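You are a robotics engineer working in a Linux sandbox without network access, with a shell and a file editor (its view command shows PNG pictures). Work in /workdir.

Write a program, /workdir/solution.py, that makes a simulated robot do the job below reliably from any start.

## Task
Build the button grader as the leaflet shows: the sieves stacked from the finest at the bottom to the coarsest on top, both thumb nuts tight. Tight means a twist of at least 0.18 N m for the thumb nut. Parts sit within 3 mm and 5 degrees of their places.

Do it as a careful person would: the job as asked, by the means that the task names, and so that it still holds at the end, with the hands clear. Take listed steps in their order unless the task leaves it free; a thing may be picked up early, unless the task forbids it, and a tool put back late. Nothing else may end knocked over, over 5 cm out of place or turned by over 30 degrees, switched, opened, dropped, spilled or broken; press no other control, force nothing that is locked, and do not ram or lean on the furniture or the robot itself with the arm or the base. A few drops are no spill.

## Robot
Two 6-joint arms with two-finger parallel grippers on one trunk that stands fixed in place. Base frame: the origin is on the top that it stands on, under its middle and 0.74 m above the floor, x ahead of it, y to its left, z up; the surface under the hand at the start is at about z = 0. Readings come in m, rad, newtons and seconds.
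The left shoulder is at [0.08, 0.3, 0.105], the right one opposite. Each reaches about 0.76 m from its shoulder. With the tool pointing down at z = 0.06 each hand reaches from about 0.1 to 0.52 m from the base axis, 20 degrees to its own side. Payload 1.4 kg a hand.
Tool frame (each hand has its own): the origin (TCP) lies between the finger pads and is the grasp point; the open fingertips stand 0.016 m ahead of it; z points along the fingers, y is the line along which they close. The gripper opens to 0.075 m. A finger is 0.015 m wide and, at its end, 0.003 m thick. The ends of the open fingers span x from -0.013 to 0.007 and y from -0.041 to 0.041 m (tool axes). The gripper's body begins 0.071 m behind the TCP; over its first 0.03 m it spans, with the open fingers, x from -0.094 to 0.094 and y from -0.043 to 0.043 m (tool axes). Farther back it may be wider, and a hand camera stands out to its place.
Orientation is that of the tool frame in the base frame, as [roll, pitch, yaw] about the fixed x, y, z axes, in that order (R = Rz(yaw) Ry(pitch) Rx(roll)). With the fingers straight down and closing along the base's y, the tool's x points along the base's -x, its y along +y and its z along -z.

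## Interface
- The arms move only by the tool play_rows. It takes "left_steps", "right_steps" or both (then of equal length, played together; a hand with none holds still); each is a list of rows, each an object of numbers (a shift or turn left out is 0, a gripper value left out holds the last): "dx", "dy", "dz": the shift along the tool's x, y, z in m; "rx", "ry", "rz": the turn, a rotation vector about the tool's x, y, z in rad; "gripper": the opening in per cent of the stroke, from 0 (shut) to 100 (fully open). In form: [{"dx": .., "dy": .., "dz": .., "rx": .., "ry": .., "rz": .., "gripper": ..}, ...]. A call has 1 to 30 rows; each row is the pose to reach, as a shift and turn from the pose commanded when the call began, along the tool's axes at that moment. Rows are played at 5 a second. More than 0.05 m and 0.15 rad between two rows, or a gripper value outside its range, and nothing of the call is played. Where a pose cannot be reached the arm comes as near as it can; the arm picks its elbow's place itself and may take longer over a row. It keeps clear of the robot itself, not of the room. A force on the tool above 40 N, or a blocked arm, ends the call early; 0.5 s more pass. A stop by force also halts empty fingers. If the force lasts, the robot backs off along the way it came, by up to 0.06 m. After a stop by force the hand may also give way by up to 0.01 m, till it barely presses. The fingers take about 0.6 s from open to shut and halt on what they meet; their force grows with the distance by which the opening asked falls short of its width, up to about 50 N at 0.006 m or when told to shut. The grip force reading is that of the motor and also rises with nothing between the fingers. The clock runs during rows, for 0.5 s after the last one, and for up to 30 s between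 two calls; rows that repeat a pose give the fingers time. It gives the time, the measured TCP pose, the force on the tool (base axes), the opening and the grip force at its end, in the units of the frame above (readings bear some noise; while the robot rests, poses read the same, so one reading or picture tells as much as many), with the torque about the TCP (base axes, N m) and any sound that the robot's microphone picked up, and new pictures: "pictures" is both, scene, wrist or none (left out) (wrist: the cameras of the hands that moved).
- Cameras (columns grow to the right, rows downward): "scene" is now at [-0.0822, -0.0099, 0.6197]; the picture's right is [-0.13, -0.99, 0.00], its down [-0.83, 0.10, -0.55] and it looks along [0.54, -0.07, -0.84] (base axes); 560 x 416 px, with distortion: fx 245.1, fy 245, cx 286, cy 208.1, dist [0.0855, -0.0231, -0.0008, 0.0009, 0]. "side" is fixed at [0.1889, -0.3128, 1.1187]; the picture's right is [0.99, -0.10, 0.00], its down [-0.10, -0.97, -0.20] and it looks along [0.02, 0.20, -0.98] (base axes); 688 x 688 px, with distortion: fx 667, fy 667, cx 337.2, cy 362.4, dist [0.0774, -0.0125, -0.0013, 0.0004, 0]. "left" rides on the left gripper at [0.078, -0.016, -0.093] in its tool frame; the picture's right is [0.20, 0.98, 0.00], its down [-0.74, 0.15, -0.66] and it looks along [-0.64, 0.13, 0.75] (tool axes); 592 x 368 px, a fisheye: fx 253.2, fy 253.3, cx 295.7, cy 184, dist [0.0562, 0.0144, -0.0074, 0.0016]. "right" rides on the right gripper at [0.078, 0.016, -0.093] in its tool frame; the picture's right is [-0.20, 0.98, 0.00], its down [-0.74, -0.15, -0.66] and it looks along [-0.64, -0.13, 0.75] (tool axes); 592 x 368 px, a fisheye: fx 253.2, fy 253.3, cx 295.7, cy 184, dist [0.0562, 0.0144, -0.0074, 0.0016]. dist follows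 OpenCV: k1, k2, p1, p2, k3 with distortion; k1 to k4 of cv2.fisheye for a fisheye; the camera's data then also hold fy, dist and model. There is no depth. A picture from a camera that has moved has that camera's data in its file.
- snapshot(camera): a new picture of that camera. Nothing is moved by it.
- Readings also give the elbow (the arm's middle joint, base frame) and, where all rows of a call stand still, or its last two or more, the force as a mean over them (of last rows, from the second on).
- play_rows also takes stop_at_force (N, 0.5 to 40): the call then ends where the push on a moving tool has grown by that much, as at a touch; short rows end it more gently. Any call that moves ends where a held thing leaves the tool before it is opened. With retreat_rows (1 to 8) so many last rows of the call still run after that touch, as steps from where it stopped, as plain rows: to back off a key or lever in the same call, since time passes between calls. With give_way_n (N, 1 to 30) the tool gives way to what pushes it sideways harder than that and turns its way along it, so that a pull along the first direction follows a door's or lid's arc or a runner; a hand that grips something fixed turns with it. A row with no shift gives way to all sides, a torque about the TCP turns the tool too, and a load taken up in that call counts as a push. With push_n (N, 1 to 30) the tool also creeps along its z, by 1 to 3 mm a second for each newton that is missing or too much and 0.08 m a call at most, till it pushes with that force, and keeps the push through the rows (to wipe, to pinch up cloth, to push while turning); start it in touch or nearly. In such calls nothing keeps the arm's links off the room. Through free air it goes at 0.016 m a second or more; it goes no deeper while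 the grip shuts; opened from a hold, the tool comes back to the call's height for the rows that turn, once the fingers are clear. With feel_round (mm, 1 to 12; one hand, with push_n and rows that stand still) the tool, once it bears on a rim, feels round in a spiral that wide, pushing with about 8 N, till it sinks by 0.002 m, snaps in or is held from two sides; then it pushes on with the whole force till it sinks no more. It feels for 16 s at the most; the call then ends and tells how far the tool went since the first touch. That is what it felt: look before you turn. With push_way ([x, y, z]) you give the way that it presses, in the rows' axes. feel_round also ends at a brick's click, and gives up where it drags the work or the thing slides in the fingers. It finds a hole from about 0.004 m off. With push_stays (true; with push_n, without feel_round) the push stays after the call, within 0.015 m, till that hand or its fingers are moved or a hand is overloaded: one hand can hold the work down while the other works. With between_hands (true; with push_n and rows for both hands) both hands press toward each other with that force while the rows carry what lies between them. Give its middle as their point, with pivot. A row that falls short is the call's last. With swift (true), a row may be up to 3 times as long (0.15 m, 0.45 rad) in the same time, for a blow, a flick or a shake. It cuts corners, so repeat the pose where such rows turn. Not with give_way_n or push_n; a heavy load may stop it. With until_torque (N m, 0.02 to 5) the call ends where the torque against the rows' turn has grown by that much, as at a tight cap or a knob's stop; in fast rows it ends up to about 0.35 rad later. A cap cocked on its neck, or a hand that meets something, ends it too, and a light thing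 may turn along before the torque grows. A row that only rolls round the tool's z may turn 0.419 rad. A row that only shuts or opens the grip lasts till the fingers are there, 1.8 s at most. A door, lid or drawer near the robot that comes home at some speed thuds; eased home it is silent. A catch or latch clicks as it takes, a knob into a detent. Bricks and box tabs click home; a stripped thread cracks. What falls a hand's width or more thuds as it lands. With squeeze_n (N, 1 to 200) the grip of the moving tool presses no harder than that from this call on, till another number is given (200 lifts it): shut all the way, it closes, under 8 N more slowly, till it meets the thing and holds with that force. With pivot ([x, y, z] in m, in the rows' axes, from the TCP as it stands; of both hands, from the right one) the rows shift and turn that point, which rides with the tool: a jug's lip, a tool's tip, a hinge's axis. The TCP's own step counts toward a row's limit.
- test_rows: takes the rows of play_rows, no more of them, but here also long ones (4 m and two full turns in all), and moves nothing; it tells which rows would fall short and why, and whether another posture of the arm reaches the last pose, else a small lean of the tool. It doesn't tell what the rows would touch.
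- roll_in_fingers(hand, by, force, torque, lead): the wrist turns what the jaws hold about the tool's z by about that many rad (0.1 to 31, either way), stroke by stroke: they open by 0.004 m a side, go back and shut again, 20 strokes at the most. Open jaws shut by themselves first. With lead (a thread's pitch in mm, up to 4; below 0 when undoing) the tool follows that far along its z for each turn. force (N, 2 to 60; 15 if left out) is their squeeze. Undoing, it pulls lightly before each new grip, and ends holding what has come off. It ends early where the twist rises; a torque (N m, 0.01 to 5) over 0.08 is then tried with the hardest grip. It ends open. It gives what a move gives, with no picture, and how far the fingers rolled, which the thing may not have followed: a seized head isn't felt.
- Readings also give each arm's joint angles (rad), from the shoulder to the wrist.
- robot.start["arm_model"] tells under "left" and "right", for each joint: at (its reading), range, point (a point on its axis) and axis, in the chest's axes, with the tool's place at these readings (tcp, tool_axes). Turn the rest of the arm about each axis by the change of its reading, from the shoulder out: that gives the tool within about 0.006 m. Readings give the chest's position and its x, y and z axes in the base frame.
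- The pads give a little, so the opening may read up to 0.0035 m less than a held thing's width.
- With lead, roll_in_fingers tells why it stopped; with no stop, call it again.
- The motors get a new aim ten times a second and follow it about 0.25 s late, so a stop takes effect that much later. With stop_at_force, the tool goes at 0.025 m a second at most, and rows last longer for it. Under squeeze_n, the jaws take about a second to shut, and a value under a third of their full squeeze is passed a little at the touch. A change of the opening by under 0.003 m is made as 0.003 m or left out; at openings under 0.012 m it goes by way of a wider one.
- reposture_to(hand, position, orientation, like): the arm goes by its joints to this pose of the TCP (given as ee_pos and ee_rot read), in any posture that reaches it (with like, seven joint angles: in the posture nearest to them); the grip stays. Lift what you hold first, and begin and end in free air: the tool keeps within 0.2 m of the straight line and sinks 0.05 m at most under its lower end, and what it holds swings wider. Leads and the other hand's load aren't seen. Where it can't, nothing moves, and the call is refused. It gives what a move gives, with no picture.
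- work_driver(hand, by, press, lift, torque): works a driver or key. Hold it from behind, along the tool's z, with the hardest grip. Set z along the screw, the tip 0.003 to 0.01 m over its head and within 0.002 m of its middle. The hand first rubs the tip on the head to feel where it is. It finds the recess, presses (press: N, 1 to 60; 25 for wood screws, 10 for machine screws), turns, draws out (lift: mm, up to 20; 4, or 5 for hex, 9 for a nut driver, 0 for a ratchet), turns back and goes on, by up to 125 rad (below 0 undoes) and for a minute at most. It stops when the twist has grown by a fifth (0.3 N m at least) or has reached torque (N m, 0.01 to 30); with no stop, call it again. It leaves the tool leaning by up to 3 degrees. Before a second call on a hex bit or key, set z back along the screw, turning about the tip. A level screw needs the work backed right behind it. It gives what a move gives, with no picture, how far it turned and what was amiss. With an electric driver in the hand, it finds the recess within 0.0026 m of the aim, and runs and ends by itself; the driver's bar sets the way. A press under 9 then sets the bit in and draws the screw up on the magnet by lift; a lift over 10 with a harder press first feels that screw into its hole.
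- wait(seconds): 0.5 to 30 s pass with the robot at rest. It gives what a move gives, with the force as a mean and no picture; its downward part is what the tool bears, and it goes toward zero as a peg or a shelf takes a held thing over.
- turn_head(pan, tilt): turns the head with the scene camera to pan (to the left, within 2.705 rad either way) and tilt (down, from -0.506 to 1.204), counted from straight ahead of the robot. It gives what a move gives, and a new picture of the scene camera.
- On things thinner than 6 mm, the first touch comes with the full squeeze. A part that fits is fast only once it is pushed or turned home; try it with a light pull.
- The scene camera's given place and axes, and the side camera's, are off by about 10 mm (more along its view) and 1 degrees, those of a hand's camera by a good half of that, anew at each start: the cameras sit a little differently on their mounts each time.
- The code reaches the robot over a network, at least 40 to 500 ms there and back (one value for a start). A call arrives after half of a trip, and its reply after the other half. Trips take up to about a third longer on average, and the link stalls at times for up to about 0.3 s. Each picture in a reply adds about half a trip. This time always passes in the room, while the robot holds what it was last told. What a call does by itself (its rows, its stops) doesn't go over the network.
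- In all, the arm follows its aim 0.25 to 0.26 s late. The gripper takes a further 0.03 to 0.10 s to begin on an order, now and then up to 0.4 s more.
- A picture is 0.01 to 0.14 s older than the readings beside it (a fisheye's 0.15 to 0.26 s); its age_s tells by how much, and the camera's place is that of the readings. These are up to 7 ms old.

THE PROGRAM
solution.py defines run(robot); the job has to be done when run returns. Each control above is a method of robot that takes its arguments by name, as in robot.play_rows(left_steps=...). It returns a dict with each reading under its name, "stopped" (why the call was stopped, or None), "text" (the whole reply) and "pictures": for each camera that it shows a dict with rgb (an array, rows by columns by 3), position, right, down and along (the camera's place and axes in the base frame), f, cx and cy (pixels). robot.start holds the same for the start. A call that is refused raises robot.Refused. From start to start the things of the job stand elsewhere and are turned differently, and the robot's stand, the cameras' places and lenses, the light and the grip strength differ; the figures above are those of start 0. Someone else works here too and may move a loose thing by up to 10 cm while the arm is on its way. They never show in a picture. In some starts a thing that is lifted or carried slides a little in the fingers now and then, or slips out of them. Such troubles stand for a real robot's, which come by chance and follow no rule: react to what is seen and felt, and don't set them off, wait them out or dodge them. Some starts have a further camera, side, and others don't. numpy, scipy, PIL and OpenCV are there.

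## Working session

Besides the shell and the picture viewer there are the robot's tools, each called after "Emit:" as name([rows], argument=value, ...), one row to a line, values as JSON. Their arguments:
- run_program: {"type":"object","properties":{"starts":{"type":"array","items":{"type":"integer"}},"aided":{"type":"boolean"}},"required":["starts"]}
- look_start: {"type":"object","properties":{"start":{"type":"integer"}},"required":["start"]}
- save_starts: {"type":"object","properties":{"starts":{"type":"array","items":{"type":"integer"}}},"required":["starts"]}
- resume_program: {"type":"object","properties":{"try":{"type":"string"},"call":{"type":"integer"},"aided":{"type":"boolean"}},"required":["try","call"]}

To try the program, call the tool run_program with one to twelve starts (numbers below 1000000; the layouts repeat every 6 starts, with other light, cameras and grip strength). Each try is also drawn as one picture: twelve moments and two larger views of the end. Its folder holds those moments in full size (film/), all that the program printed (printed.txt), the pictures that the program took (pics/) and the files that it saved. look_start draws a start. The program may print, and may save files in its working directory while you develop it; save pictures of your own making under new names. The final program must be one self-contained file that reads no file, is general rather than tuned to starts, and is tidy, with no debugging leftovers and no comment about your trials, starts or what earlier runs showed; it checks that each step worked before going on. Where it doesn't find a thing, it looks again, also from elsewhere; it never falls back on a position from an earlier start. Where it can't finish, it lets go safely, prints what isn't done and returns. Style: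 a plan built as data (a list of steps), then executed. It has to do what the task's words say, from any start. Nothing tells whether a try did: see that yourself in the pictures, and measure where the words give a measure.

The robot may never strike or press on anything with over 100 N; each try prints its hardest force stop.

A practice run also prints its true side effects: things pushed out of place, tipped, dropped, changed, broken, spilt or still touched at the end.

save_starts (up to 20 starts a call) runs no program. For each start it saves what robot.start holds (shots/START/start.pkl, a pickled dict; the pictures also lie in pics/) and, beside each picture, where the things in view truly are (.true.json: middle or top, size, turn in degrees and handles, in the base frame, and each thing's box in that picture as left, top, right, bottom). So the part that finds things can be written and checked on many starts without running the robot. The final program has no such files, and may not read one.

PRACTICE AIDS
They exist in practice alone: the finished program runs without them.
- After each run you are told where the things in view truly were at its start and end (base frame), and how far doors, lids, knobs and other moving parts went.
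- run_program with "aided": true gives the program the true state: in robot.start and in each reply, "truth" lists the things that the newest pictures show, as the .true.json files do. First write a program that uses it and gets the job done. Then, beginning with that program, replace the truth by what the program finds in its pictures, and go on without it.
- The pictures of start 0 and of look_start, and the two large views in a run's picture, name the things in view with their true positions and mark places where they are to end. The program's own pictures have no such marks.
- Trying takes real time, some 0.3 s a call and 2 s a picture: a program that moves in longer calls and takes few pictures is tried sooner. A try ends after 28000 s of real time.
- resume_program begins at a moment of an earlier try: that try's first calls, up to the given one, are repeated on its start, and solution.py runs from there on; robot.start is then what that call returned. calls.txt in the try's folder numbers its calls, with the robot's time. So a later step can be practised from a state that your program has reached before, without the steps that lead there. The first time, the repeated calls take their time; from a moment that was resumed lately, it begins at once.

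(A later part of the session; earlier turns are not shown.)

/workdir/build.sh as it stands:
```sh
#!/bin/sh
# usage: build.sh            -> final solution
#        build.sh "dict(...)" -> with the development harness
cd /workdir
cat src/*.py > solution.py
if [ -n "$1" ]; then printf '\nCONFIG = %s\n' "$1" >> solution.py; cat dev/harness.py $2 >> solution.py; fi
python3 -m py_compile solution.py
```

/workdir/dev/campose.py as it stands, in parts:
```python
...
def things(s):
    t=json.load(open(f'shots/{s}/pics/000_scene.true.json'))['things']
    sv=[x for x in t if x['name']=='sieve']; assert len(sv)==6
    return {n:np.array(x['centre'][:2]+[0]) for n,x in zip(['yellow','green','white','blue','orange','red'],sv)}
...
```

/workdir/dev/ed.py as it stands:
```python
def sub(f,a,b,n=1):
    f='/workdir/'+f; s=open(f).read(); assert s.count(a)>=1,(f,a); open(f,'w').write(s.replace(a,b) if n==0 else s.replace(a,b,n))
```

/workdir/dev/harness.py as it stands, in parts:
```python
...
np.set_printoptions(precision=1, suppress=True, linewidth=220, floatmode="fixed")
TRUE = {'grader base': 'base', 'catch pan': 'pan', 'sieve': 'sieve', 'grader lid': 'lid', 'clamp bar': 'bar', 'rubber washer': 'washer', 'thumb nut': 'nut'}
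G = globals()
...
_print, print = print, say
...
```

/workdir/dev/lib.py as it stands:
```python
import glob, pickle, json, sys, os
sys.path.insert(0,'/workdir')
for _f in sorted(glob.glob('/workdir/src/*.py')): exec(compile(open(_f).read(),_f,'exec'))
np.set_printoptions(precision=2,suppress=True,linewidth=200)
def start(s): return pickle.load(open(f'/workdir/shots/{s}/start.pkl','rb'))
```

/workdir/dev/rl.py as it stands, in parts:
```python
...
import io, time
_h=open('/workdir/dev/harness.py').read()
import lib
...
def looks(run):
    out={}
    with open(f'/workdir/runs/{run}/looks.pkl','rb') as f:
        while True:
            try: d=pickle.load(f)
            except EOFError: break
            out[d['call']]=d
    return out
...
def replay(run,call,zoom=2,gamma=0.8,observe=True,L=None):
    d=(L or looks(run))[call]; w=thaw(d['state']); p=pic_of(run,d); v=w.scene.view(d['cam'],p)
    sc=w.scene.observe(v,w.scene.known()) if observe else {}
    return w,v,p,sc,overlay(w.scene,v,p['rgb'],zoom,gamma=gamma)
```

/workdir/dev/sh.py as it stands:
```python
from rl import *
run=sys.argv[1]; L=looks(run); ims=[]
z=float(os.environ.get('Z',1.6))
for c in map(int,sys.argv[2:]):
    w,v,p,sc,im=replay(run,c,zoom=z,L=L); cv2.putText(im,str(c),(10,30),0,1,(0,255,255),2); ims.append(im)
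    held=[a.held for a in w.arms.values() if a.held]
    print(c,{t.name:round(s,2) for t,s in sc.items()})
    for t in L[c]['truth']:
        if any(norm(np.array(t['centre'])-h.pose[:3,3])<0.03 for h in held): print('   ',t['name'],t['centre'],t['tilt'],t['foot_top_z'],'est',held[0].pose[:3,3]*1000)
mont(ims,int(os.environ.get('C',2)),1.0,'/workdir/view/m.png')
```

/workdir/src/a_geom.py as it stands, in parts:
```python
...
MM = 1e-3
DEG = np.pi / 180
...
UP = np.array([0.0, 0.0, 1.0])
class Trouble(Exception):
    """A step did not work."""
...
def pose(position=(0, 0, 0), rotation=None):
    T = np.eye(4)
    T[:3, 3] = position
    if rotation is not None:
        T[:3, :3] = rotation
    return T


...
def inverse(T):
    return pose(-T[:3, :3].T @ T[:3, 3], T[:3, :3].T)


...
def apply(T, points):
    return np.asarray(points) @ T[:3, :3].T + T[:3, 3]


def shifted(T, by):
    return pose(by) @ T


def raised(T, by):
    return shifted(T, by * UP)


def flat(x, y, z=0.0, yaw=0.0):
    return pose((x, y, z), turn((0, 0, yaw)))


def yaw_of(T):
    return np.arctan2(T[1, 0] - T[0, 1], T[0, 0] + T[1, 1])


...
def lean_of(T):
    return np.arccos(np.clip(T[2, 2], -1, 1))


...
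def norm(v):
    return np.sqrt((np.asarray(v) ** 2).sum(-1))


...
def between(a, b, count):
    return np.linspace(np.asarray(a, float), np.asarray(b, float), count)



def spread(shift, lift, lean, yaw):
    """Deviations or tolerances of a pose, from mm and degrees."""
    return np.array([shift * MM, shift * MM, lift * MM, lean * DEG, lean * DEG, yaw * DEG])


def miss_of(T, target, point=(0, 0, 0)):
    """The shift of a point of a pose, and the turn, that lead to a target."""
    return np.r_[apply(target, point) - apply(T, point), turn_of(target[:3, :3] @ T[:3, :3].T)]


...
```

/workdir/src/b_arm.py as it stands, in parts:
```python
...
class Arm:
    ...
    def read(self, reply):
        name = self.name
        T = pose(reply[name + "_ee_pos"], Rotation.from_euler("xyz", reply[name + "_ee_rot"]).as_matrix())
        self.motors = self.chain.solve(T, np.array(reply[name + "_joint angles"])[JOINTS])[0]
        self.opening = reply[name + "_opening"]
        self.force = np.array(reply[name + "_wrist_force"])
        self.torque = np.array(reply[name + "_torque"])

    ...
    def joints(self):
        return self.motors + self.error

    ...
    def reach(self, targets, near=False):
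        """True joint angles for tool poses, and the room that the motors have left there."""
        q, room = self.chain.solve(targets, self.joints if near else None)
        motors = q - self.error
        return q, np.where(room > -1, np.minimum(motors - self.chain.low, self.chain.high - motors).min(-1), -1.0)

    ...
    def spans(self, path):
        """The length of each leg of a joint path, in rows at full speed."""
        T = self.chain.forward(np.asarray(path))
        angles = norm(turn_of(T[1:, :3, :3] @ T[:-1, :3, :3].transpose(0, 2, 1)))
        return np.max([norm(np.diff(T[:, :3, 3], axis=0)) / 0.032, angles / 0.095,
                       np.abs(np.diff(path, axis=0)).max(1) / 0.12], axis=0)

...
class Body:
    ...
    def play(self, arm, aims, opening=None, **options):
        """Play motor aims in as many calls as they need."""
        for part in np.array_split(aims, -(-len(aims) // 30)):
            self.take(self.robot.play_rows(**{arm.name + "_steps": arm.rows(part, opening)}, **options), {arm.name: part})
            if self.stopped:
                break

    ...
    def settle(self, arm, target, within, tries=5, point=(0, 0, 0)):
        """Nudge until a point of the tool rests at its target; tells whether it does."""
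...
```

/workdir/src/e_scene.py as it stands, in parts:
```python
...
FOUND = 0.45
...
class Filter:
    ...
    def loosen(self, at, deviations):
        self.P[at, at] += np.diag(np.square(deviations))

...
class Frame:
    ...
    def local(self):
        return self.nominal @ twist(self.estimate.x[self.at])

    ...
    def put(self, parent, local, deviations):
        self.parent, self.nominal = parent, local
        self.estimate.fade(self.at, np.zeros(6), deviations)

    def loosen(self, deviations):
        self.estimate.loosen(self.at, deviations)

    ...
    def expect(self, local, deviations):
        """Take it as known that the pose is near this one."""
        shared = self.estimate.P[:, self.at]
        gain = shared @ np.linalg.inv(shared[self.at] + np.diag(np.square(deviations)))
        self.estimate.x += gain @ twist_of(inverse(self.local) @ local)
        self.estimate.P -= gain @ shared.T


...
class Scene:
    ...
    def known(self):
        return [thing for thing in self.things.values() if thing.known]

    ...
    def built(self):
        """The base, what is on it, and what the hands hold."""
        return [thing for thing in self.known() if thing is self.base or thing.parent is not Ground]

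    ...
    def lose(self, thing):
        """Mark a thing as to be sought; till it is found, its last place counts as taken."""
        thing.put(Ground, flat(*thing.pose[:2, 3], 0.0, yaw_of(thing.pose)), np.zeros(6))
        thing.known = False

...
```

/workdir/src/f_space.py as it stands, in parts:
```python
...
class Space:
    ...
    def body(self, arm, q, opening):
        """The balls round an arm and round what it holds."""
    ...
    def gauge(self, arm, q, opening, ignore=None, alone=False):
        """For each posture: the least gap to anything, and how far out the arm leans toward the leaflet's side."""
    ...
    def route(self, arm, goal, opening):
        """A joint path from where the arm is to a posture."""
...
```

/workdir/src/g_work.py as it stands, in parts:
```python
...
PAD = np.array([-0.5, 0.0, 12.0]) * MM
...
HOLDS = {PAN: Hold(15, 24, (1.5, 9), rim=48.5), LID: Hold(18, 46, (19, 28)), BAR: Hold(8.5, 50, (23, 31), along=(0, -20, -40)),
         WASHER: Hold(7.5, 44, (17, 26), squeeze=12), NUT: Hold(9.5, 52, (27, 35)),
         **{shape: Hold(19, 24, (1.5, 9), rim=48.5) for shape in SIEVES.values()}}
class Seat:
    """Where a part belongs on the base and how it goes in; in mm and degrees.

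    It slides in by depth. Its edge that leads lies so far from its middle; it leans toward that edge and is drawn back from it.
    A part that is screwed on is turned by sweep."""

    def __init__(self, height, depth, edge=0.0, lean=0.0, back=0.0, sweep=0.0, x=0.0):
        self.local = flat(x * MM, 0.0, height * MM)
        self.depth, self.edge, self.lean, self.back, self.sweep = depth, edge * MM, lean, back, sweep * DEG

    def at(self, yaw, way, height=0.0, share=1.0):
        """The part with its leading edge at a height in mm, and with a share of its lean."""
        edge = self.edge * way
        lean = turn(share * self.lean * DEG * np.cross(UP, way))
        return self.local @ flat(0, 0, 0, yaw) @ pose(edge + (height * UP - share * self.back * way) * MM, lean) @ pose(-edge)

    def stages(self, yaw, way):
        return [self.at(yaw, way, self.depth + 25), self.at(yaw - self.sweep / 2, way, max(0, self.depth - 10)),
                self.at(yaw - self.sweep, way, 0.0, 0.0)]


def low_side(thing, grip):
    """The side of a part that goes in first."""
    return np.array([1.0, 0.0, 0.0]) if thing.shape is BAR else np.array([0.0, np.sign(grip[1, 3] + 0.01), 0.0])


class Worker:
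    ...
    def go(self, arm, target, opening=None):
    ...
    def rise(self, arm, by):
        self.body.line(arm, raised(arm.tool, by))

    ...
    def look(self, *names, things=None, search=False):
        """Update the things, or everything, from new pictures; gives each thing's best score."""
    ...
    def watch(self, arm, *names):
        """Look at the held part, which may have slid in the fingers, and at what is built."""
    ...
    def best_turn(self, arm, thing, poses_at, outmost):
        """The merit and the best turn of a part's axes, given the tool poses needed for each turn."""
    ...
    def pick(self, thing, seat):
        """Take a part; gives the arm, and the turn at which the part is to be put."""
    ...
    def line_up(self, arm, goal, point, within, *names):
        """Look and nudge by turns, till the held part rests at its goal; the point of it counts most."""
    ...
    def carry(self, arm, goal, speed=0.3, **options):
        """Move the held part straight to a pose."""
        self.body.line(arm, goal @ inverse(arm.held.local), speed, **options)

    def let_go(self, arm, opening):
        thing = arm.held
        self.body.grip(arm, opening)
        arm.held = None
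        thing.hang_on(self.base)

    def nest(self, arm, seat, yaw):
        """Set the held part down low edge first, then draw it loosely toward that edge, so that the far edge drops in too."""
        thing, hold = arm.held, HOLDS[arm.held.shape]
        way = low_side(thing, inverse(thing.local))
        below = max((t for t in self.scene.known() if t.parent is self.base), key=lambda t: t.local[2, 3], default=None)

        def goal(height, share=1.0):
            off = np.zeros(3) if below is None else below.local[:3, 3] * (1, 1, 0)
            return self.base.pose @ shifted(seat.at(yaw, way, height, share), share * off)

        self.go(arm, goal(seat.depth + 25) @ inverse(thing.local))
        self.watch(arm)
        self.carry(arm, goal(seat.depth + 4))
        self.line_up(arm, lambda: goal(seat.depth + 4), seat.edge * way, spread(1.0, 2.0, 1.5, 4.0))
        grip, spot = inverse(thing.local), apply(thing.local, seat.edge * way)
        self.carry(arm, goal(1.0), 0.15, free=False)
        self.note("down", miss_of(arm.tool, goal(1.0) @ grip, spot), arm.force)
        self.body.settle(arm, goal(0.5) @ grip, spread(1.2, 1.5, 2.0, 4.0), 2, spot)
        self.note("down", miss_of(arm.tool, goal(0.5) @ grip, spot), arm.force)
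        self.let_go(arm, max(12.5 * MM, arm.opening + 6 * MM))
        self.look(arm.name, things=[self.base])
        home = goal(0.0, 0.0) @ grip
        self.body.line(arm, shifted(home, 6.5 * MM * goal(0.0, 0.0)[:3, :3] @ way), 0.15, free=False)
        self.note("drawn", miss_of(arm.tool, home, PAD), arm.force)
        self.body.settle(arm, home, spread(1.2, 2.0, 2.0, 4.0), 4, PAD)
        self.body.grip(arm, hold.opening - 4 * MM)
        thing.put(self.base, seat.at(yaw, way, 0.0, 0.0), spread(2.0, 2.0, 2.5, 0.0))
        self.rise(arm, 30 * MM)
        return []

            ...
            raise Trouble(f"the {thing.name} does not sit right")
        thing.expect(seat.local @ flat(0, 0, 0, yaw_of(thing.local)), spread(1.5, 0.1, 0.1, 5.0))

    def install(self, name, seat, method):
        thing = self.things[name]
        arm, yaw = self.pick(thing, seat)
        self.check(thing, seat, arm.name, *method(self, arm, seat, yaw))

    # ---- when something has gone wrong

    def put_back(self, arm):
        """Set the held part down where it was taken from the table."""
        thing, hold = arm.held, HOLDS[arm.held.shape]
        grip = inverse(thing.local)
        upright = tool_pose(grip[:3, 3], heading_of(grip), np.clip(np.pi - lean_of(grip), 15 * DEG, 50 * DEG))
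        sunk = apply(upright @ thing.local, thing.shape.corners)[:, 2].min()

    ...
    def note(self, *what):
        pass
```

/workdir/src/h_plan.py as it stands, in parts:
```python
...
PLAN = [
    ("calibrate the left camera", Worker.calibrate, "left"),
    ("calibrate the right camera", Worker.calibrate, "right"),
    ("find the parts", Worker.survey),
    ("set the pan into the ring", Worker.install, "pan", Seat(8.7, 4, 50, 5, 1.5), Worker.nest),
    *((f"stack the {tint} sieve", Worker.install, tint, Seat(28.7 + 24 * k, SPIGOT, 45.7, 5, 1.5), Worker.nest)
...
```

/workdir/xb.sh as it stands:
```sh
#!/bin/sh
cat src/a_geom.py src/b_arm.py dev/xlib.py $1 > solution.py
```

```bash
cd /workdir; cat > dev/tr.py <<'E'
from rl import *
# truth of the things near the base axis, per look
run=sys.argv[1]; L=looks(run); a,b=(list(map(int,sys.argv[2:]))+[0,99999][len(sys.argv)-2:])[:2]; last=None
for c,d in L.items():
    base=[t for t in d['truth'] if t['name']=='grader base']
    if not base or not a<=c<=b: continue
    B=np.array(base[0]['centre']); ts=sorted([t for t in d['truth'] if t is not base[0] and norm((np.array(t['centre'])-B)[:2])<0.1],key=lambda t:t['centre'][2])
    s=f"{(B[:2]*1000).astype(int).tolist()} {base[0]['yaw']} {base[0]['tilt']} | "+' '.join(f"{t['name'].split()[-1][:3]}{np.round((np.array(t['centre'])-B*(1,1,0))*1000).astype(int).tolist()}/{t['tilt']}".replace(' ','') for t in ts[-3:])
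    if s!=last: print(c,s)
    last=s
E
python3 dev/tr.py 018_start0
```

```text
97 [270, -57] -90.0 0 | pan[-1,0,22]/0
119 [270, -57] -90.0 0 | pan[-1,0,22]/0 sie[0,5,80]/6
122 [270, -57] -90.0 0 | pan[-1,0,22]/0 sie[-3,0,59]/5
127 [270, -57] -90.0 0 | pan[-1,0,22]/0 sie[-1,0,44]/0
156 [270, -57] -90.0 0 | pan[-1,0,22]/0 sie[-1,0,44]/0 sie[0,-6,101]/7
159 [270, -57] -90.0 0 | pan[-1,0,22]/0 sie[-1,0,44]/0 sie[-2,2,78]/5
164 [270, -57] -90.0 0 | pan[-1,0,22]/0 sie[-1,0,44]/0 sie[-1,1,82]/6
171 [270, -57] -90.0 0 | pan[-1,0,22]/0 sie[-1,0,44]/0 sie[0,-2,71]/5
181 [270, -57] -90.0 0 | pan[-1,0,22]/0 sie[-2,0,44]/0 sie[0,-2,71]/5
199 [270, -57] -90.0 0 | pan[-1,0,22]/0 sie[-2,0,44]/0 sie[-3,-5,126]/6
202 [270, -57] -90.0 0 | pan[-1,0,22]/0 sie[-2,0,44]/0 sie[1,0,107]/6
205 [270, -57] -90.0 0 | pan[-1,0,22]/0 sie[-2,0,44]/0 sie[-1,-1,84]/5
209 [270, -57] -90.0 0 | pan[-1,0,22]/0 sie[-2,0,44]/0 sie[-3,-1,82]/5
212 [270, -57] -90.0 0 | pan[-1,0,22]/0 sie[-2,0,44]/0 sie[-1,1,83]/5
215 [270, -57] -90.0 0 | pan[-1,0,22]/0 sie[-2,0,44]/0 sie[-2,-1,82]/5
218 [270, -57] -90.0 0 | pan[-1,0,22]/0 sie[-2,0,44]/0 sie[-1,1,83]/5
225 [270, -57] -90.0 0 | pan[-1,0,22]/0 sie[-1,-1,44]/0 sie[1,-2,71]/5
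235 [270, -57] -90.0 0 | pan[-1,0,22]/0 sie[-1,0,44]/0 sie[-1,-2,71]/4
250 [270, -57] -90.0 0 | pan[-1,0,22]/0 sie[-1,-1,44]/0 sie[-4,-7,125]/5
253 [270, -57] -90.0 0 | pan[-1,0,22]/0 sie[-1,-1,44]/0 sie[-1,2,108]/6
256 [270, -57] -90.0 0 | pan[-1,0,22]/0 sie[-1,-1,44]/0 sie[-1,-1,81]/5
262 [270, -57] -90.0 0 | pan[-1,0,22]/0 sie[-1,-1,44]/0 sie[0,-2,71]/5
269 [270, -57] -90.0 0 | pan[-1,0,22]/0 sie[-1,0,44]/0 sie[0,-1,70]/3
287 [270, -57] -90.0 0 | pan[-1,1,22]/0 sie[-1,1,44]/0 sie[-3,4,119]/2
290 [270, -57] -90.0 0 | pan[-1,1,22]/0 sie[-1,1,44]/0 sie[-1,-1,108]/4
293 [270, -57] -90.0 0 | pan[-1,1,22]/0 sie[-1,1,44]/0 sie[0,-1,86]/5
297 [270, -57] -90.0 0 | pan[-1,1,22]/0 sie[-1,1,44]/0 sie[-3,1,81]/4
301 [270, -57] -90.0 0 | pan[-1,1,22]/0 sie[-1,1,44]/0 sie[-1,0,82]/4
306 [270, -57] -90.0 0 | pan[-1,1,22]/0 sie[-1,1,44]/0 sie[0,1,68]/0
315 [270, -57] -90.0 0 | pan[-1,1,22]/0 sie[-1,1,44]/0 sie[-1,0,68]/0
333 [270, -57] -90.0 0 | sie[-1,1,44]/0 sie[-1,0,68]/0 sie[-3,3,131]/6
336 [270, -57] -90.0 0 | sie[-1,1,44]/0 sie[-1,0,68]/0 sie[1,-1,106]/6
340 [270, -57] -90.0 0 | sie[-1,1,44]/0 sie[-1,0,68]/0 sie[-1,2,104]/5
345 [270, -57] -90.0 0 | sie[-1,1,44]/0 sie[-1,0,68]/0 sie[1,0,95]/5
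355 [270, -57] -90.0 0 | sie[-1,1,44]/0 sie[-1,1,68]/0 sie[1,0,95]/5
371 [270, -57] -90.0 0 | sie[-2,0,44]/0 sie[-2,-1,68]/0 sie[-4,-6,148]/4
374 [270, -57] -90.0 0 | sie[-2,0,44]/0 sie[-2,-1,68]/0 sie[-4,5,126]/5
377 [270, -57] -90.0 0 | sie[-2,0,44]/0 sie[-2,-1,68]/0 sie[1,1,107]/6
381 [270, -57] -90.0 0 | sie[-2,0,44]/0 sie[-2,-1,68]/0 sie[0,0,107]/6
386 [270, -57] -90.0 0 | sie[-2,0,44]/0 sie[-2,0,68]/0 sie[0,0,95]/4
411 [270, -57] -90.0 0 | sie[-1,-1,44]/0 sie[-1,-2,68]/0 sie[-4,-6,149]/2
414 [270, -57] -90.0 0 | sie[-1,-1,44]/0 sie[-1,-2,68]/0 sie[-4,2,128]/5
417 [270, -57] -90.0 0 | sie[-1,-1,44]/0 sie[-1,-2,68]/0 sie[-2,1,107]/5
421 [270, -57] -90.0 0 | sie[-1,-1,44]/0 sie[-1,-2,68]/0 sie[-2,1,106]/5
424 [270, -57] -90.0 0 | sie[-1,-1,44]/0 sie[-1,-2,68]/0 sie[0,1,107]/6
431 [270, -57] -90.0 0 | sie[-1,-1,44]/0 sie[-1,-2,68]/0 sie[0,-1,94]/4
438 [270, -57] -90.0 0 | sie[-1,-1,44]/0 sie[-2,-1,68]/0 sie[0,-1,94]/3
455 [270, -57] -90.0 0 | sie[-1,-1,44]/0 sie[-2,-1,68]/0 sie[-7,-7,152]/4
458 [270, -57] -90.0 0 | sie[-1,-1,44]/0 sie[-2,-1,68]/0 sie[1,1,127]/5
461 [270, -57] -90.0 0 | sie[-1,-1,44]/0 sie[-2,-1,68]/0 sie[-1,3,106]/5
465 [270, -57] -90.0 0 | sie[-1,-1,44]/0 sie[-2,-1,68]/0 sie[0,3,103]/6
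472 [270, -57] -90.0 0 | sie[-1,-1,44]/0 sie[-2,0,68]/0 sie[1,0,95]/5
482 [270, -57] -90.0 0 | sie[-1,0,44]/0 sie[-2,0,68]/0 sie[0,1,95]/5
499 [270, -57] -90.0 0 | sie[-1,0,44]/0 sie[-2,-1,68]/0 sie[-4,-5,147]/5
502 [270, -57] -90.0 0 | sie[-1,0,44]/0 sie[-2,-1,68]/0 sie[-2,2,124]/6
505 [270, -57] -90.0 0 | sie[-1,0,44]/0 sie[-2,-1,68]/0 sie[-2,2,106]/6
511 [270, -57] -90.0 0 | sie[-1,0,44]/0 sie[-2,-1,68]/0 sie[0,1,107]/6
517 [270, -57] -90.0 0 | sie[-1,0,44]/0 sie[-2,-1,68]/0 sie[-1,-1,105]/6
522 [270, -57] -90.0 0 | sie[-1,0,44]/0 sie[-2,-1,68]/0 sie[0,0,94]/5
549 [270, -57] -90.0 0 | sie[-1,1,44]/0 sie[-2,1,68]/0 sie[-2,6,151]/5
552 [270, -57] -90.0 0 | sie[-1,1,44]/0 sie[-2,1,68]/0 sie[-2,-1,127]/5
555 [270, -57] -90.0 0 | sie[-1,1,44]/0 sie[-2,1,68]/0 sie[-3,1,99]/6
561 [270, -57] -90.0 0 | sie[-1,1,44]/0 sie[-2,1,68]/0 sie[-1,-1,106]/7
566 [270, -57] -90.0 0 | sie[-1,1,44]/0 sie[-2,1,68]/0 sie[-3,1,92]/0
```

```bash
cd /workdir; python3 dev/sh.py 018_start0 181 355 396 573
```

```text
181 {'base': np.float64(0.76), 'green': np.float64(0.61), 'white': np.float64(0.86), 'orange': np.float64(0.86), 'red': np.float64(0.94), 'bar': np.float64(0.92), 'nut 2': np.float64(0.98)}
355 {'base': np.float64(0.69), 'green': np.float64(0.38), 'white': np.float64(0.75), 'blue': np.float64(0.66), 'bar': np.float64(0.87), 'nut 1': np.float64(0.98)}
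396 {'base': np.float64(0.84), 'green': np.float64(0.27), 'white': np.float64(0.69), 'orange': np.float64(0.92), 'red': np.float64(0.54), 'bar': np.float64(0.97), 'washer 1': np.float64(0.52)}
573 {'base': np.float64(0.68), 'white': np.float64(0.76), 'blue': np.float64(0.82), 'bar': np.float64(1.0), 'nut 1': np.float64(0.97)}
```

View /workdir/view/m.png

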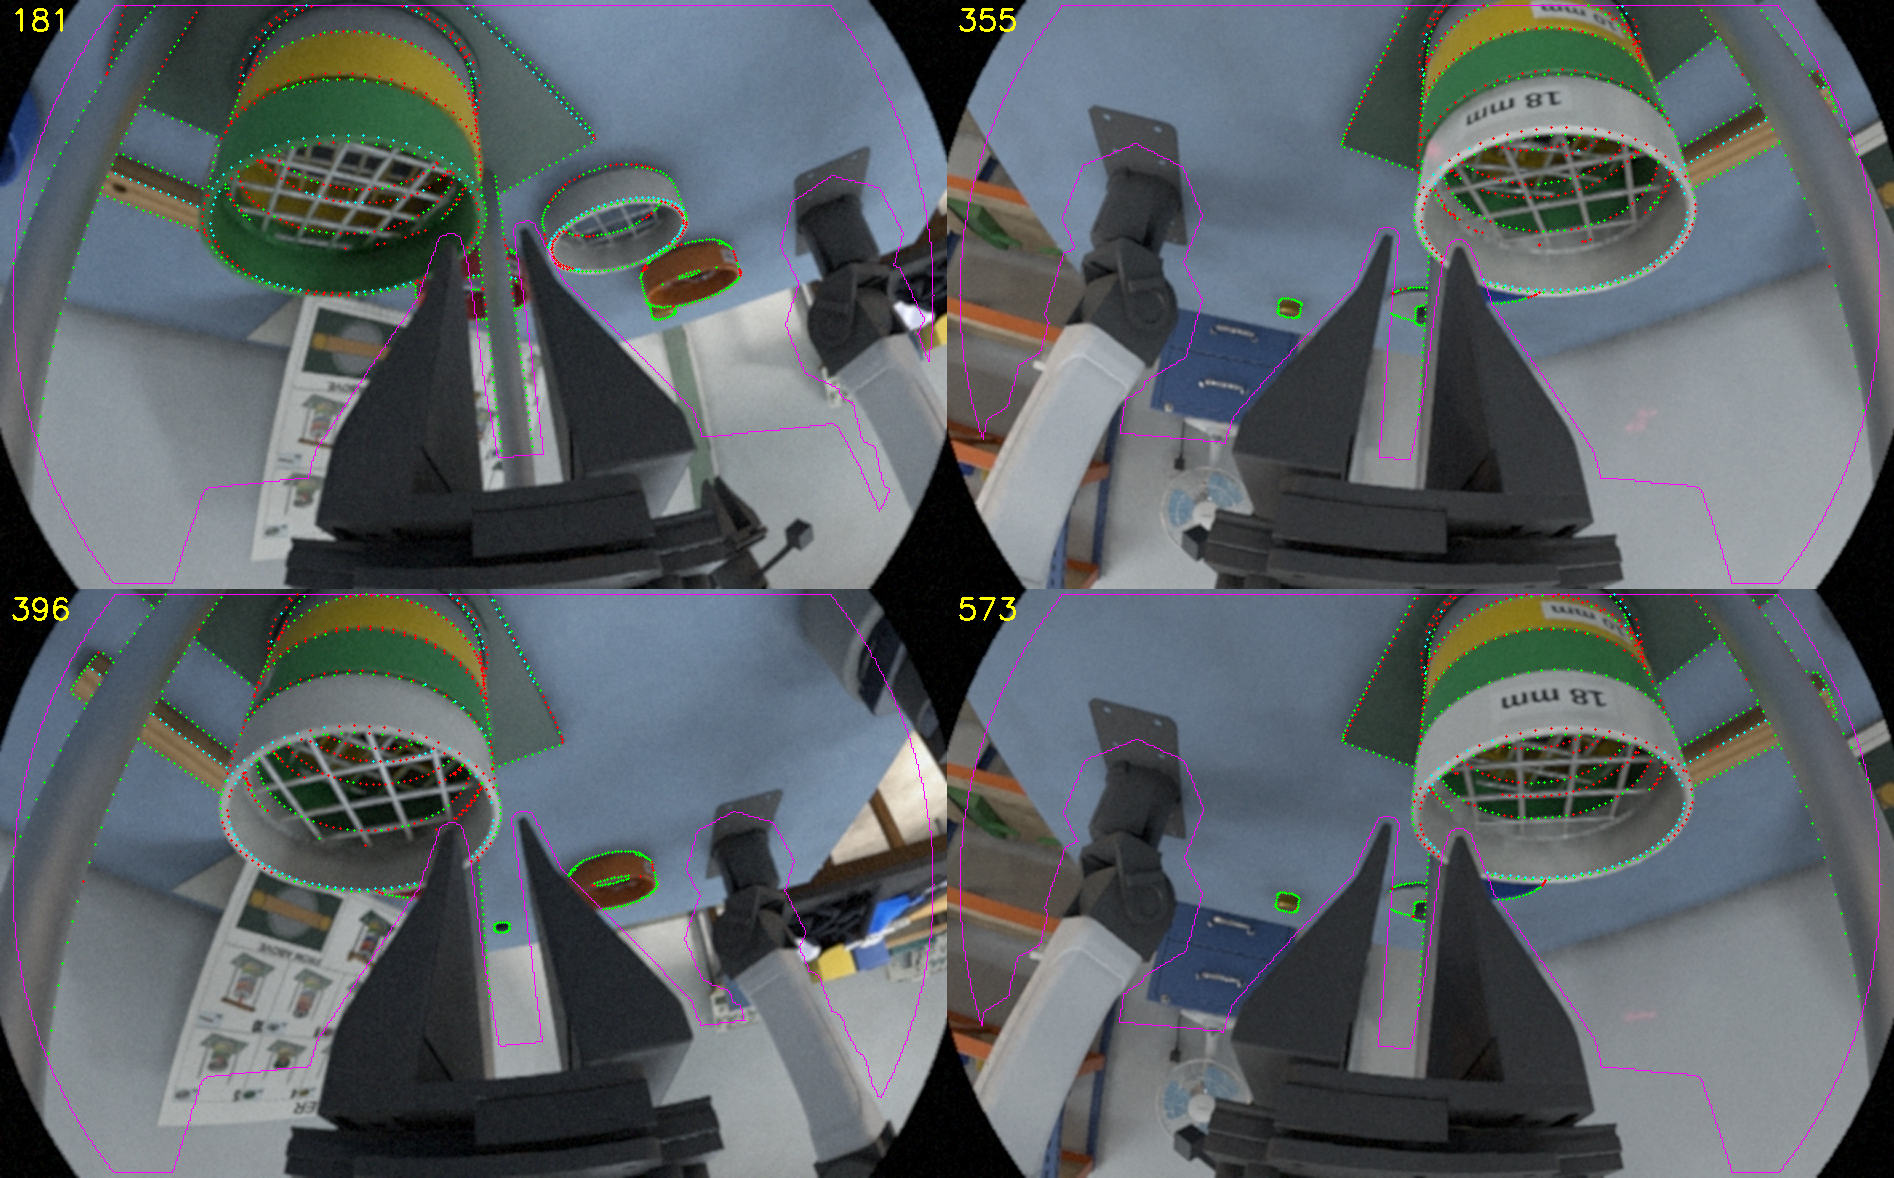

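```bash
cd /workdir; cat > /tmp/e.py <<'E'
import sys; sys.path.insert(0,'/workdir/dev')
from ed import sub
sub('src/b_arm.py','''        for part in np.array_split(aims''','''        aims = np.vstack([arm.motors + arm.lag, aims])
        aims = np.vstack([between(a, b, int(2 + span / 1.4))[1:] for a, b, span in zip(aims, aims[1:], arm.spans(aims))])
        for part in np.array_split(aims''')
s=open('/workdir/src/g_work.py').read()
a=s.index('    def nest(self'); b=s.index('    # ---- when something')
s=s[:a]+'''    def bring(self, arm, goal, point, within, tries):
        """Nudge the held part till a point of it rests at its goal; tells whether it does."""
        return self.body.settle(arm, goal @ inverse(arm.held.local), within, tries, apply(arm.held.local, point))

    def sits(self, thing, seat, *names):
        """See whether a part that has been let go lies level and low in its seat."""
        thing.put(self.base, seat.local @ flat(0, 0, 0, yaw_of(thing.local)), spread(2.5, 2.5, 2.5, 1.0 * bool(thing.shape.period)))
        self.base.loosen(spread(0.7, 0.0, 0.0, 0.3))
        score = self.look(*names, things=self.scene.built()).get(thing, 0.0)
        off = thing.local[:3, 3] - seat.local[:3, 3]
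        proud = off[2] + thing.shape.radius * lean_of(thing.local)
        self.note("sits", off / MM, lean_of(thing.local) / DEG, proud / MM, score)
        if score < FOUND:
            self.scene.lose(thing)
            raise Trouble(f"the {thing.name} is not seen in its place")
        if proud > 2.5 * MM or norm(off[:2]) > 6 * MM:
            return False
        thing.expect(seat.local @ flat(*off[:2], 0, yaw_of(thing.local)), spread(5.0, 0.1, 0.1, 5.0))
        return True

    def nest(self, arm, seat, yaw):
        """Set the held part in low edge first, draw it against the wall there, and let the far edge drop in."""
        thing, hold = arm.held, HOLDS[arm.held.shape]
        way = low_side(thing, inverse(thing.local))
        edge = seat.edge * way
        below = max((t for t in self.scene.known() if t.parent is self.base), key=lambda t: t.local[2, 3], default=None)

        def goal(height, drawn):
            off = np.zeros(3) if below is None else below.local[:3, 3] * (1, 1, 0)
            return self.base.pose @ shifted(seat.at(yaw, way, height) @ pose(drawn * MM * way), off)

        self.go(arm, goal(seat.depth + 25, 0.0) @ inverse(thing.local))
        self.watch(arm)
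        self.carry(arm, goal(seat.depth + 4, -1.5))
        self.line_up(arm, lambda: goal(seat.depth + 4, -1.5), edge, spread(1.3, 2.0, 1.5, 4.0))
        self.carry(arm, goal(1.0, -1.5), 0.15, free=False)
        self.note("down", miss_of(thing.pose, goal(1.0, -1.5), edge))
        self.bring(arm, goal(0.5, 1.8), edge, spread(0.9, 1.5, 2.0, 4.0), 4)
        self.note("drawn", miss_of(thing.pose, goal(0.5, 1.8), edge))
        grip, loose = inverse(thing.local), max(12.5 * MM, arm.opening + 6 * MM)
        self.let_go(arm, loose)
        seated = self.sits(thing, seat, arm.name)
        if not seated:
            self.body.settle(arm, goal(0.5, 7.0) @ grip, spread(1.2, 2.0, 2.0, 4.0), 4, PAD)
            self.body.settle(arm, goal(0.5, 0.0) @ grip, spread(1.5, 2.0, 2.0, 4.0), 3, PAD)
            seated = self.sits(thing, seat, arm.name)
        if seated and norm(thing.local[:2, 3]) > 1.5 * MM:
            seated = self.centre(arm, thing, seat, grip, loose)
        self.body.grip(arm, hold.opening - 4 * MM)
        self.rise(arm, 30 * MM)
        if not seated:
            raise Trouble(f"the {thing.name} does not sit right")

    def centre(self, arm, thing, seat, grip, loose):
        """Take hold of a seated part again and shift it, within its play, to the middle of the base."""
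        self.body.settle(arm, thing.pose @ grip, spread(1.5, 1.5, 1.5, 4.0), 3, PAD)
        self.body.grip(arm, 0.0, HOLDS[thing.shape].squeeze)
        self.body.settle(arm, shifted(arm.tool, self.base.pose[:3, :3] @ (thing.local[:3, 3] * (-1, -1, 0))), spread(0.7, 1.5, 1.5, 4.0), 3, PAD)
        self.body.grip(arm, loose)
        return self.sits(thing, seat, arm.name)

    def install(self, name, seat, method):
        method(self, *self.pick(self.things[name], seat), seat)

'''+s[b:]
s=s.replace("def nest(self, arm, seat, yaw)","def nest(self, arm, yaw, seat)")
s=s.replace('''; it leans toward that edge and is drawn back from it.
''','''; it leans toward that edge.
''').replace("lean=0.0, back=0.0, sweep","lean=0.0, sweep").replace("self.lean, self.back, self.sweep = depth, edge * MM, lean, back, sweep","self.lean, self.sweep = depth, edge * MM, lean, sweep").replace("(height * UP - share * self.back * way) * MM","height * MM * UP")
open('/workdir/src/g_work.py','w').write(s)
sub('src/h_plan.py',', 5, 1.5)',', 5)',0)
E
python3 /tmp/e.py; ./build.sh "dict()"
```

```text
(no output)
```

Emit:
run_program(starts=[1,2,4], aided=true)

```text
start 1: the program ran to its end; ended at 1166 s after 690 calls; force stops 0; side effects: none; picture: runs/019_start1/film.png
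truly, at the start (base frame, m): grader base middle [0.246, -0.065, 0.118], turned -96.0 degrees; catch pan middle [0.212, -0.249, 0.013], turned -85.0 degrees; sieve middle [0.369, 0.258, 0.015], turned -111.0 degrees; sieve middle [0.223, -0.397, 0.015], turned -115.0 degrees; sieve middle [0.206, 0.129, 0.015], turned -90.0 degrees; sieve middle [0.407, -0.262, 0.015], turned -88.0 degrees; sieve middle [0.216, 0.269, 0.015], turned -89.0 degrees; sieve middle [0.368, 0.13, 0.015], turned -72.0 degrees; grader lid middle [0.366, -0.397, 0.014], turned -89.0 degrees; clamp bar middle [0.409, -0.083, 0.007], turned -96.0 degrees; rubber washer middle [0.369, 0.392, 0.005], turned -63.0 degrees; rubber washer middle [0.317, -0.476, 0.005], turned -95.0 degrees; thumb nut middle [0.28, 0.367, 0.009], turned -84.0 degrees; thumb nut middle [0.195, -0.517, 0.009], turned -121.0 degrees; leaflet middle [0.554, 0.213, 0.133], turned -90.0 degrees
truly, at the end (base frame, m): grader base middle [0.246, -0.065, 0.118], turned -96.0 degrees; catch pan middle [0.247, -0.064, 0.022], turned -45.0 degrees; sieve middle [0.247, -0.064, 0.044], turned 65.0 degrees; sieve middle [0.248, -0.064, 0.068], turned -25.0 degrees; sieve middle [0.248, -0.064, 0.092], turned -107.0 degrees; sieve middle [0.248, -0.064, 0.116], turned -50.0 degrees; sieve middle [0.247, -0.064, 0.14], turned 154.0 degrees; sieve middle [0.247, -0.063, 0.164], turned -97.0 degrees; grader lid middle [0.247, -0.063, 0.187], turned -38.0 degrees; clamp bar middle [0.409, -0.083, 0.007], turned -96.0 degrees; rubber washer middle [0.369, 0.392, 0.005], turned -63.0 degrees; rubber washer middle [0.317, -0.476, 0.005], turned -95.0 degrees; thumb nut middle [0.28, 0.367, 0.009], turned -84.0 degrees; thumb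 nut middle [0.195, -0.517, 0.009], turned -121.0 degrees; leaflet middle [0.554, 0.213, 0.133], turned -90.0 degrees
truly, parts that move: light switch rocker turns from -7 (shut) to 7 (open) degrees: 7 at the start, 7 to 7 on the way, 7 at the end
[102] Trying to stack the yellow sieve: there is no clear way for the left hand.
[122] Trying to stack the yellow sieve: there is no clear way for the left hand.
[142] Trying to stack the yellow sieve: there is no clear way for the left hand.
[197] Trying to stack the green sieve: the green is no longer where it was.
[214] Trying to stack the green sieve: there is no clear way for the right hand.
[267] Trying to stack the green sieve: the green does not sit right.
[438] Trying to stack the orange sieve: the orange is no longer seen in the fingers.
[460] Trying to stack the orange sieve: the left arm was stopped: stopped in row 7 (left hand): the held thing left the tool; the commanded pose is now the measured one.
[559] Trying to stack the red sieve: the red does not sit right.
[639] Trying to put the lid on: the lid is no longer seen in the fingers.
[690] END t=1166 pics=138 cpu=122 real=1714

start 2: the program ran to its end; ended at 1218 s after 688 calls; force stops 0; side effects: none; picture: runs/019_start2/film.png
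truly, at the start (base frame, m): grader base middle [0.281, -0.058, 0.118], turned -89.0 degrees; catch pan middle [0.191, -0.259, 0.013], turned -67.0 degrees; sieve middle [0.368, 0.26, 0.015], turned -117.0 degrees; sieve middle [0.21, -0.407, 0.015], turned -95.0 degrees; sieve middle [0.217, 0.121, 0.015], turned -95.0 degrees; sieve middle [0.413, -0.253, 0.015], turned -77.0 degrees; sieve middle [0.18, 0.249, 0.015], turned -80.0 degrees; sieve middle [0.368, 0.13, 0.015], turned -72.0 degrees; grader lid middle [0.394, -0.392, 0.014], turned -94.0 degrees; clamp bar middle [0.446, -0.055, 0.007], turned -77.0 degrees; rubber washer middle [0.346, 0.388, 0.005], turned -84.0 degrees; rubber washer middle [0.492, -0.457, 0.005], turned -102.0 degrees; thumb nut middle [0.248, 0.367, 0.009], turned -75.0 degrees; thumb nut middle [0.304, -0.5, 0.009], turned -120.0 degrees; leaflet middle [0.576, 0.311, 0.133], turned -90.0 degrees
truly, at the end (base frame, m): grader base middle [0.281, -0.058, 0.118], turned -89.0 degrees; catch pan middle [0.28, -0.058, 0.022], turned -12.0 degrees; sieve middle [0.28, -0.058, 0.044], turned -101.0 degrees; sieve middle [0.279, -0.058, 0.068], turned 169.0 degrees; sieve middle [0.279, -0.058, 0.092], turned -89.0 degrees; sieve middle [0.278, -0.059, 0.116], turned -34.0 degrees; sieve middle [0.278, -0.058, 0.14], turned -136.0 degrees; sieve middle [0.278, -0.057, 0.164], turned -83.0 degrees; grader lid middle [0.279, -0.057, 0.187], turned -35.0 degrees; clamp bar middle [0.446, -0.055, 0.007], turned -77.0 degrees; rubber washer middle [0.346, 0.388, 0.005], turned -84.0 degrees; rubber washer middle [0.492, -0.457, 0.005], turned -102.0 degrees; thumb nut middle [0.248, 0.367, 0.009], turned -75.0 degrees; thumb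 nut middle [0.304, -0.5, 0.009], turned -120.0 degrees; leaflet middle [0.576, 0.311, 0.133], turned -90.0 degrees
truly, parts that move: light switch rocker turns from -7 (shut) to 7 (open) degrees: 7 at the start, 7 to 7 on the way, 7 at the end
[101] Trying to stack the yellow sieve: there is no clear way for the left hand.
[121] Trying to stack the yellow sieve: there is no clear way for the left hand.
[141] Trying to stack the yellow sieve: there is no clear way for the left hand.
[201] Trying to stack the green sieve: there is no clear way for the right hand.
[221] Trying to stack the green sieve: there is no clear way for the right hand.
[242] Trying to stack the green sieve: there is no clear way for the right hand.
[263] Trying to stack the green sieve: there is no clear way for the right hand.
[358] Trying to stack the white sieve: the white does not sit right.
[408] Trying to stack the white sieve: the white does not sit right.
[606] Trying to put the lid on: the lid is no longer where it was.
[618] Trying to put the lid on: the lid is no longer where it was.
[630] Trying to put the lid on: the lid is no longer where it was.
[639] Trying to put the lid on: the lid is no longer where it was.
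[688] END t=1217 pics=145 cpu=147 real=1742

start 4: the program ran to its end; ended at 623 s after 379 calls; force stops 0; side effects: sieve is still touched; picture: runs/019_start4/film.png
truly, at the start (base frame, m): grader base middle [0.327, 0.084, 0.118], turned -82.0 degrees; catch pan middle [0.145, 0.019, 0.013], turned -97.0 degrees; sieve middle [0.418, 0.41, 0.015], turned -117.0 degrees; sieve middle [0.171, -0.245, 0.015], turned -90.0 degrees; sieve middle [0.281, 0.279, 0.015], turned -88.0 degrees; sieve middle [0.49, -0.094, 0.015], turned -74.0 degrees; sieve middle [0.199, 0.406, 0.015], turned -82.0 degrees; sieve middle [0.418, 0.28, 0.015], turned -72.0 degrees; grader lid middle [0.427, -0.231, 0.014], turned -98.0 degrees; clamp bar middle [0.453, 0.088, 0.007], turned -92.0 degrees; rubber washer middle [0.361, 0.558, 0.005], turned -116.0 degrees; rubber washer middle [0.325, -0.284, 0.005], turned -111.0 degrees; thumb nut middle [0.263, 0.511, 0.009], turned -121.0 degrees; thumb nut middle [0.245, -0.355, 0.009], turned -121.0 degrees; leaflet middle [0.615, 0.366, 0.133], turned -94.0 degrees
truly, at the end (base frame, m): grader base middle [0.327, 0.084, 0.118], turned -82.0 degrees; catch pan middle [0.328, 0.084, 0.022], turned -76.0 degrees; sieve middle [0.328, 0.083, 0.044], turned 152.0 degrees; sieve middle [0.329, 0.083, 0.068], turned -29.0 degrees; sieve middle [0.33, 0.082, 0.092], turned -137.0 degrees; sieve middle [0.486, -0.09, 0.059], turned -97.0 degrees; sieve middle [0.199, 0.406, 0.015], turned -82.0 degrees; sieve middle [0.418, 0.28, 0.015], turned -72.0 degrees; grader lid middle [0.427, -0.231, 0.014], turned -98.0 degrees; clamp bar middle [0.453, 0.088, 0.007], turned -92.0 degrees; rubber washer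 middle [0.361, 0.558, 0.005], turned -116.0 degrees; rubber washer middle [0.325, -0.284, 0.005], turned -111.0 degrees; thumb nut middle [0.263, 0.511, 0.009], turned -121.0 degrees; thumb nut middle [0.245, -0.355, 0.009], turned -121.0 degrees; leaflet middle [0.615, 0.366, 0.133], turned -94.0 degrees
truly, parts that move: light switch rocker turns from -7 (shut) to 7 (open) degrees: 7 at the start, 7 to 7 on the way, 7 at the end
[87] Trying to stack the yellow sieve: there is no clear way for the left hand.
[174] Trying to stack the white sieve: the white is no longer where it was.
[244] Trying to stack the blue sieve: there is no clear way for the right hand.
[268] Trying to stack the blue sieve: there is no clear way for the right hand.
[291] Trying to stack the blue sieve: there is no clear way for the right hand.
[311] Trying to stack the blue sieve: there is no clear way for the right hand.
[335] Trying to stack the blue sieve: there is no clear way for the right hand.
[358] Trying to stack the blue sieve: there is no clear way for the right hand.
[379] Trying to stack the blue sieve: there is no clear way for the right hand.
[379] END t=622 pics=74 cpu=112 real=813
```

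```bash
cd /workdir; ls runs | tail -3; grep -h "STEP\|END" runs/019_*/log.txt runs/020_*/log.txt runs/021_*/log.txt | sed -E 's/.*(STEP [0-9]+|END).* t=/\1 t=/' | tr '\n' ';'
```

```text
019_start1
019_start2
019_start4
STEP 0 t=0 pics=0 cpu=1 real=0;STEP 1 t=15 pics=2 cpu=1 real=15;STEP 2 t=31 pics=4 cpu=1 real=29;STEP 3 t=76 pics=11 cpu=8 real=76;STEP 4 t=144 pics=21 cpu=13 real=160;STEP 5 t=363 pics=41 cpu=61 real=440;STEP 6 t=559 pics=64 cpu=85 real=696;STEP 7 t=659 pics=76 cpu=89 real=815;STEP 8 t=742 pics=85 cpu=93 real=940;STEP 9 t=884 pics=103 cpu=106 real=1161;STEP 10 t=1035 pics=119 cpu=116 real=1516;END t=1166 pics=138 cpu=122 real=1714;STEP 0 t=0 pics=0 cpu=1 real=0;STEP 1 t=16 pics=2 cpu=1 real=15;STEP 2 t=32 pics=4 cpu=1 real=29;STEP 3 t=81 pics=11 cpu=9 real=82;STEP 4 t=148 pics=20 cpu=12 real=162;STEP 5 t=350 pics=40 cpu=53 real=418;STEP 6 t=610 pics=65 cpu=105 real=742;STEP 7 t=854 pics=93 cpu=118 real=1119;STEP 8 t=908 pics=100 cpu=122 real=1190;STEP 9 t=988 pics=109 cpu=128 real=1328;STEP 10 t=1080 pics=121 cpu=136 real=1491;END t=1217 pics=145 cpu=147 real=1742;STEP 0 t=0 pics=0 cpu=1 real=0;STEP 1 t=14 pics=2 cpu=1 real=13;STEP 2 t=28 pics=4 cpu=1 real=26;STEP 3 t=70 pics=11 cpu=8 real=72;STEP 4 t=135 pics=19 cpu=11 real=149;STEP 5 t=196 pics=26 cpu=25 real=225;STEP 6 t=269 pics=35 cpu=29 real=325;STEP 7 t=358 pics=46 cpu=35 real=480;END t=622 pics=74 cpu=112 real=813;grep: runs/020_*/log.txt: No such file or directory
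grep: runs/021_*/log.txt: No such file or directory
```

```bash
cd /workdir; cat > dev/rt.py <<'E'
from rl import *
# replay the route that failed after a look
np.set_printoptions(precision=3,floatmode='fixed')
for spec in sys.argv[1:]:
    run,call=spec.split(':'); L=looks(run); c=max(k for k in L if k<=int(call)); w,v,p,sc,im=replay(run,c,L=L)
    a=[a for a in w.arms.values() if a.held][0]; t=a.held
    seat=[s for s in PLAN if len(s)>2 and s[2]==t.name][0][3]; way=low_side(t,inverse(t.local))
    print(spec,a.name,t.name,'start',w.space.gauge(a,a.joints[None],a.opening))
    m,yaw=w.best_turn(a,t,lambda yaw:[w.base.pose@s@inverse(t.local) for s in seat.stages(yaw,way)],0.42)
    T=w.base.pose@seat.at(yaw,way,seat.depth+25)@inverse(t.local); q,r=a.reach(T)
    print('  merit',m,'room',r/DEG,'goal',w.space.gauge(a,q[None],a.opening),'col',[round(float(w.space.gauge(a,a.reach(raised(T,h))[0][None],a.opening)[0][0]*1000)) for h in np.arange(0,0.25,0.03)],[round(a.reach(raised(T,h))[1]/DEG) for h in np.arange(0,0.25,0.03)])
    t0=time.time()
    try: print('  ',len(w.space.route(a,q,a.opening)),time.time()-t0)
    except Trouble: print('   FAIL',time.time()-t0)
E
python3 dev/rt.py 019_start1:102 019_start1:214 019_start2:201 019_start4:244 019_start4:268
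```

```text
019_start1:102 left yellow start (array([0.038]), array([0.379]))
  merit 1.785082548838124 room 52.62769769963753 goal (array([0.018]), array([0.245])) col [18, 21, 23, 25, 26, 28, 31, 47, 61] [53, 46, 39, 32, 25, 16, 7, -57, -57]
   FAIL 10.9959237575531
019_start1:214 right green start (array([0.031]), array([0.237]))
  merit 1.80608153301424 room 48.04646696703166 goal (array([0.023]), array([0.233])) col [23, 27, 27, 27, 29, 31, 45, 68, 94] [48, 41, 35, 28, 21, 14, 7, -2, -15]
   FAIL 10.510778188705444
019_start2:201 right green start (array([0.053]), array([0.212]))
  merit 1.7601186698071607 room 49.005772987122995 goal (array([0.019]), array([0.268])) col [19, 22, 28, 28, 29, 32, 45, 69, 105] [49, 42, 35, 29, 22, 14, 6, -3, -57]
   FAIL 11.192027807235718
019_start4:244 right blue start (array([0.040]), array([0.513]))
  merit 1.7365935346439767 room 18.695273178960264 goal (array([0.023]), array([0.294])) col [23, 27, 27, 24, 22, 24, 32, 41, 49] [19, 10, -4, -57, -57, -57, -57, -57, -57]
   FAIL 8.88788652420044
019_start4:268 right blue start (array([0.044]), array([0.510]))
  merit 1.7260765973423302 room 21.517737394713837 goal (array([0.023]), array([0.295])) col [23, 27, 27, 24, 23, 26, 35, 44, 52] [22, 13, 2, -57, -57, -57, -57, -57, -57]
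   FAIL 8.810183048248291
```

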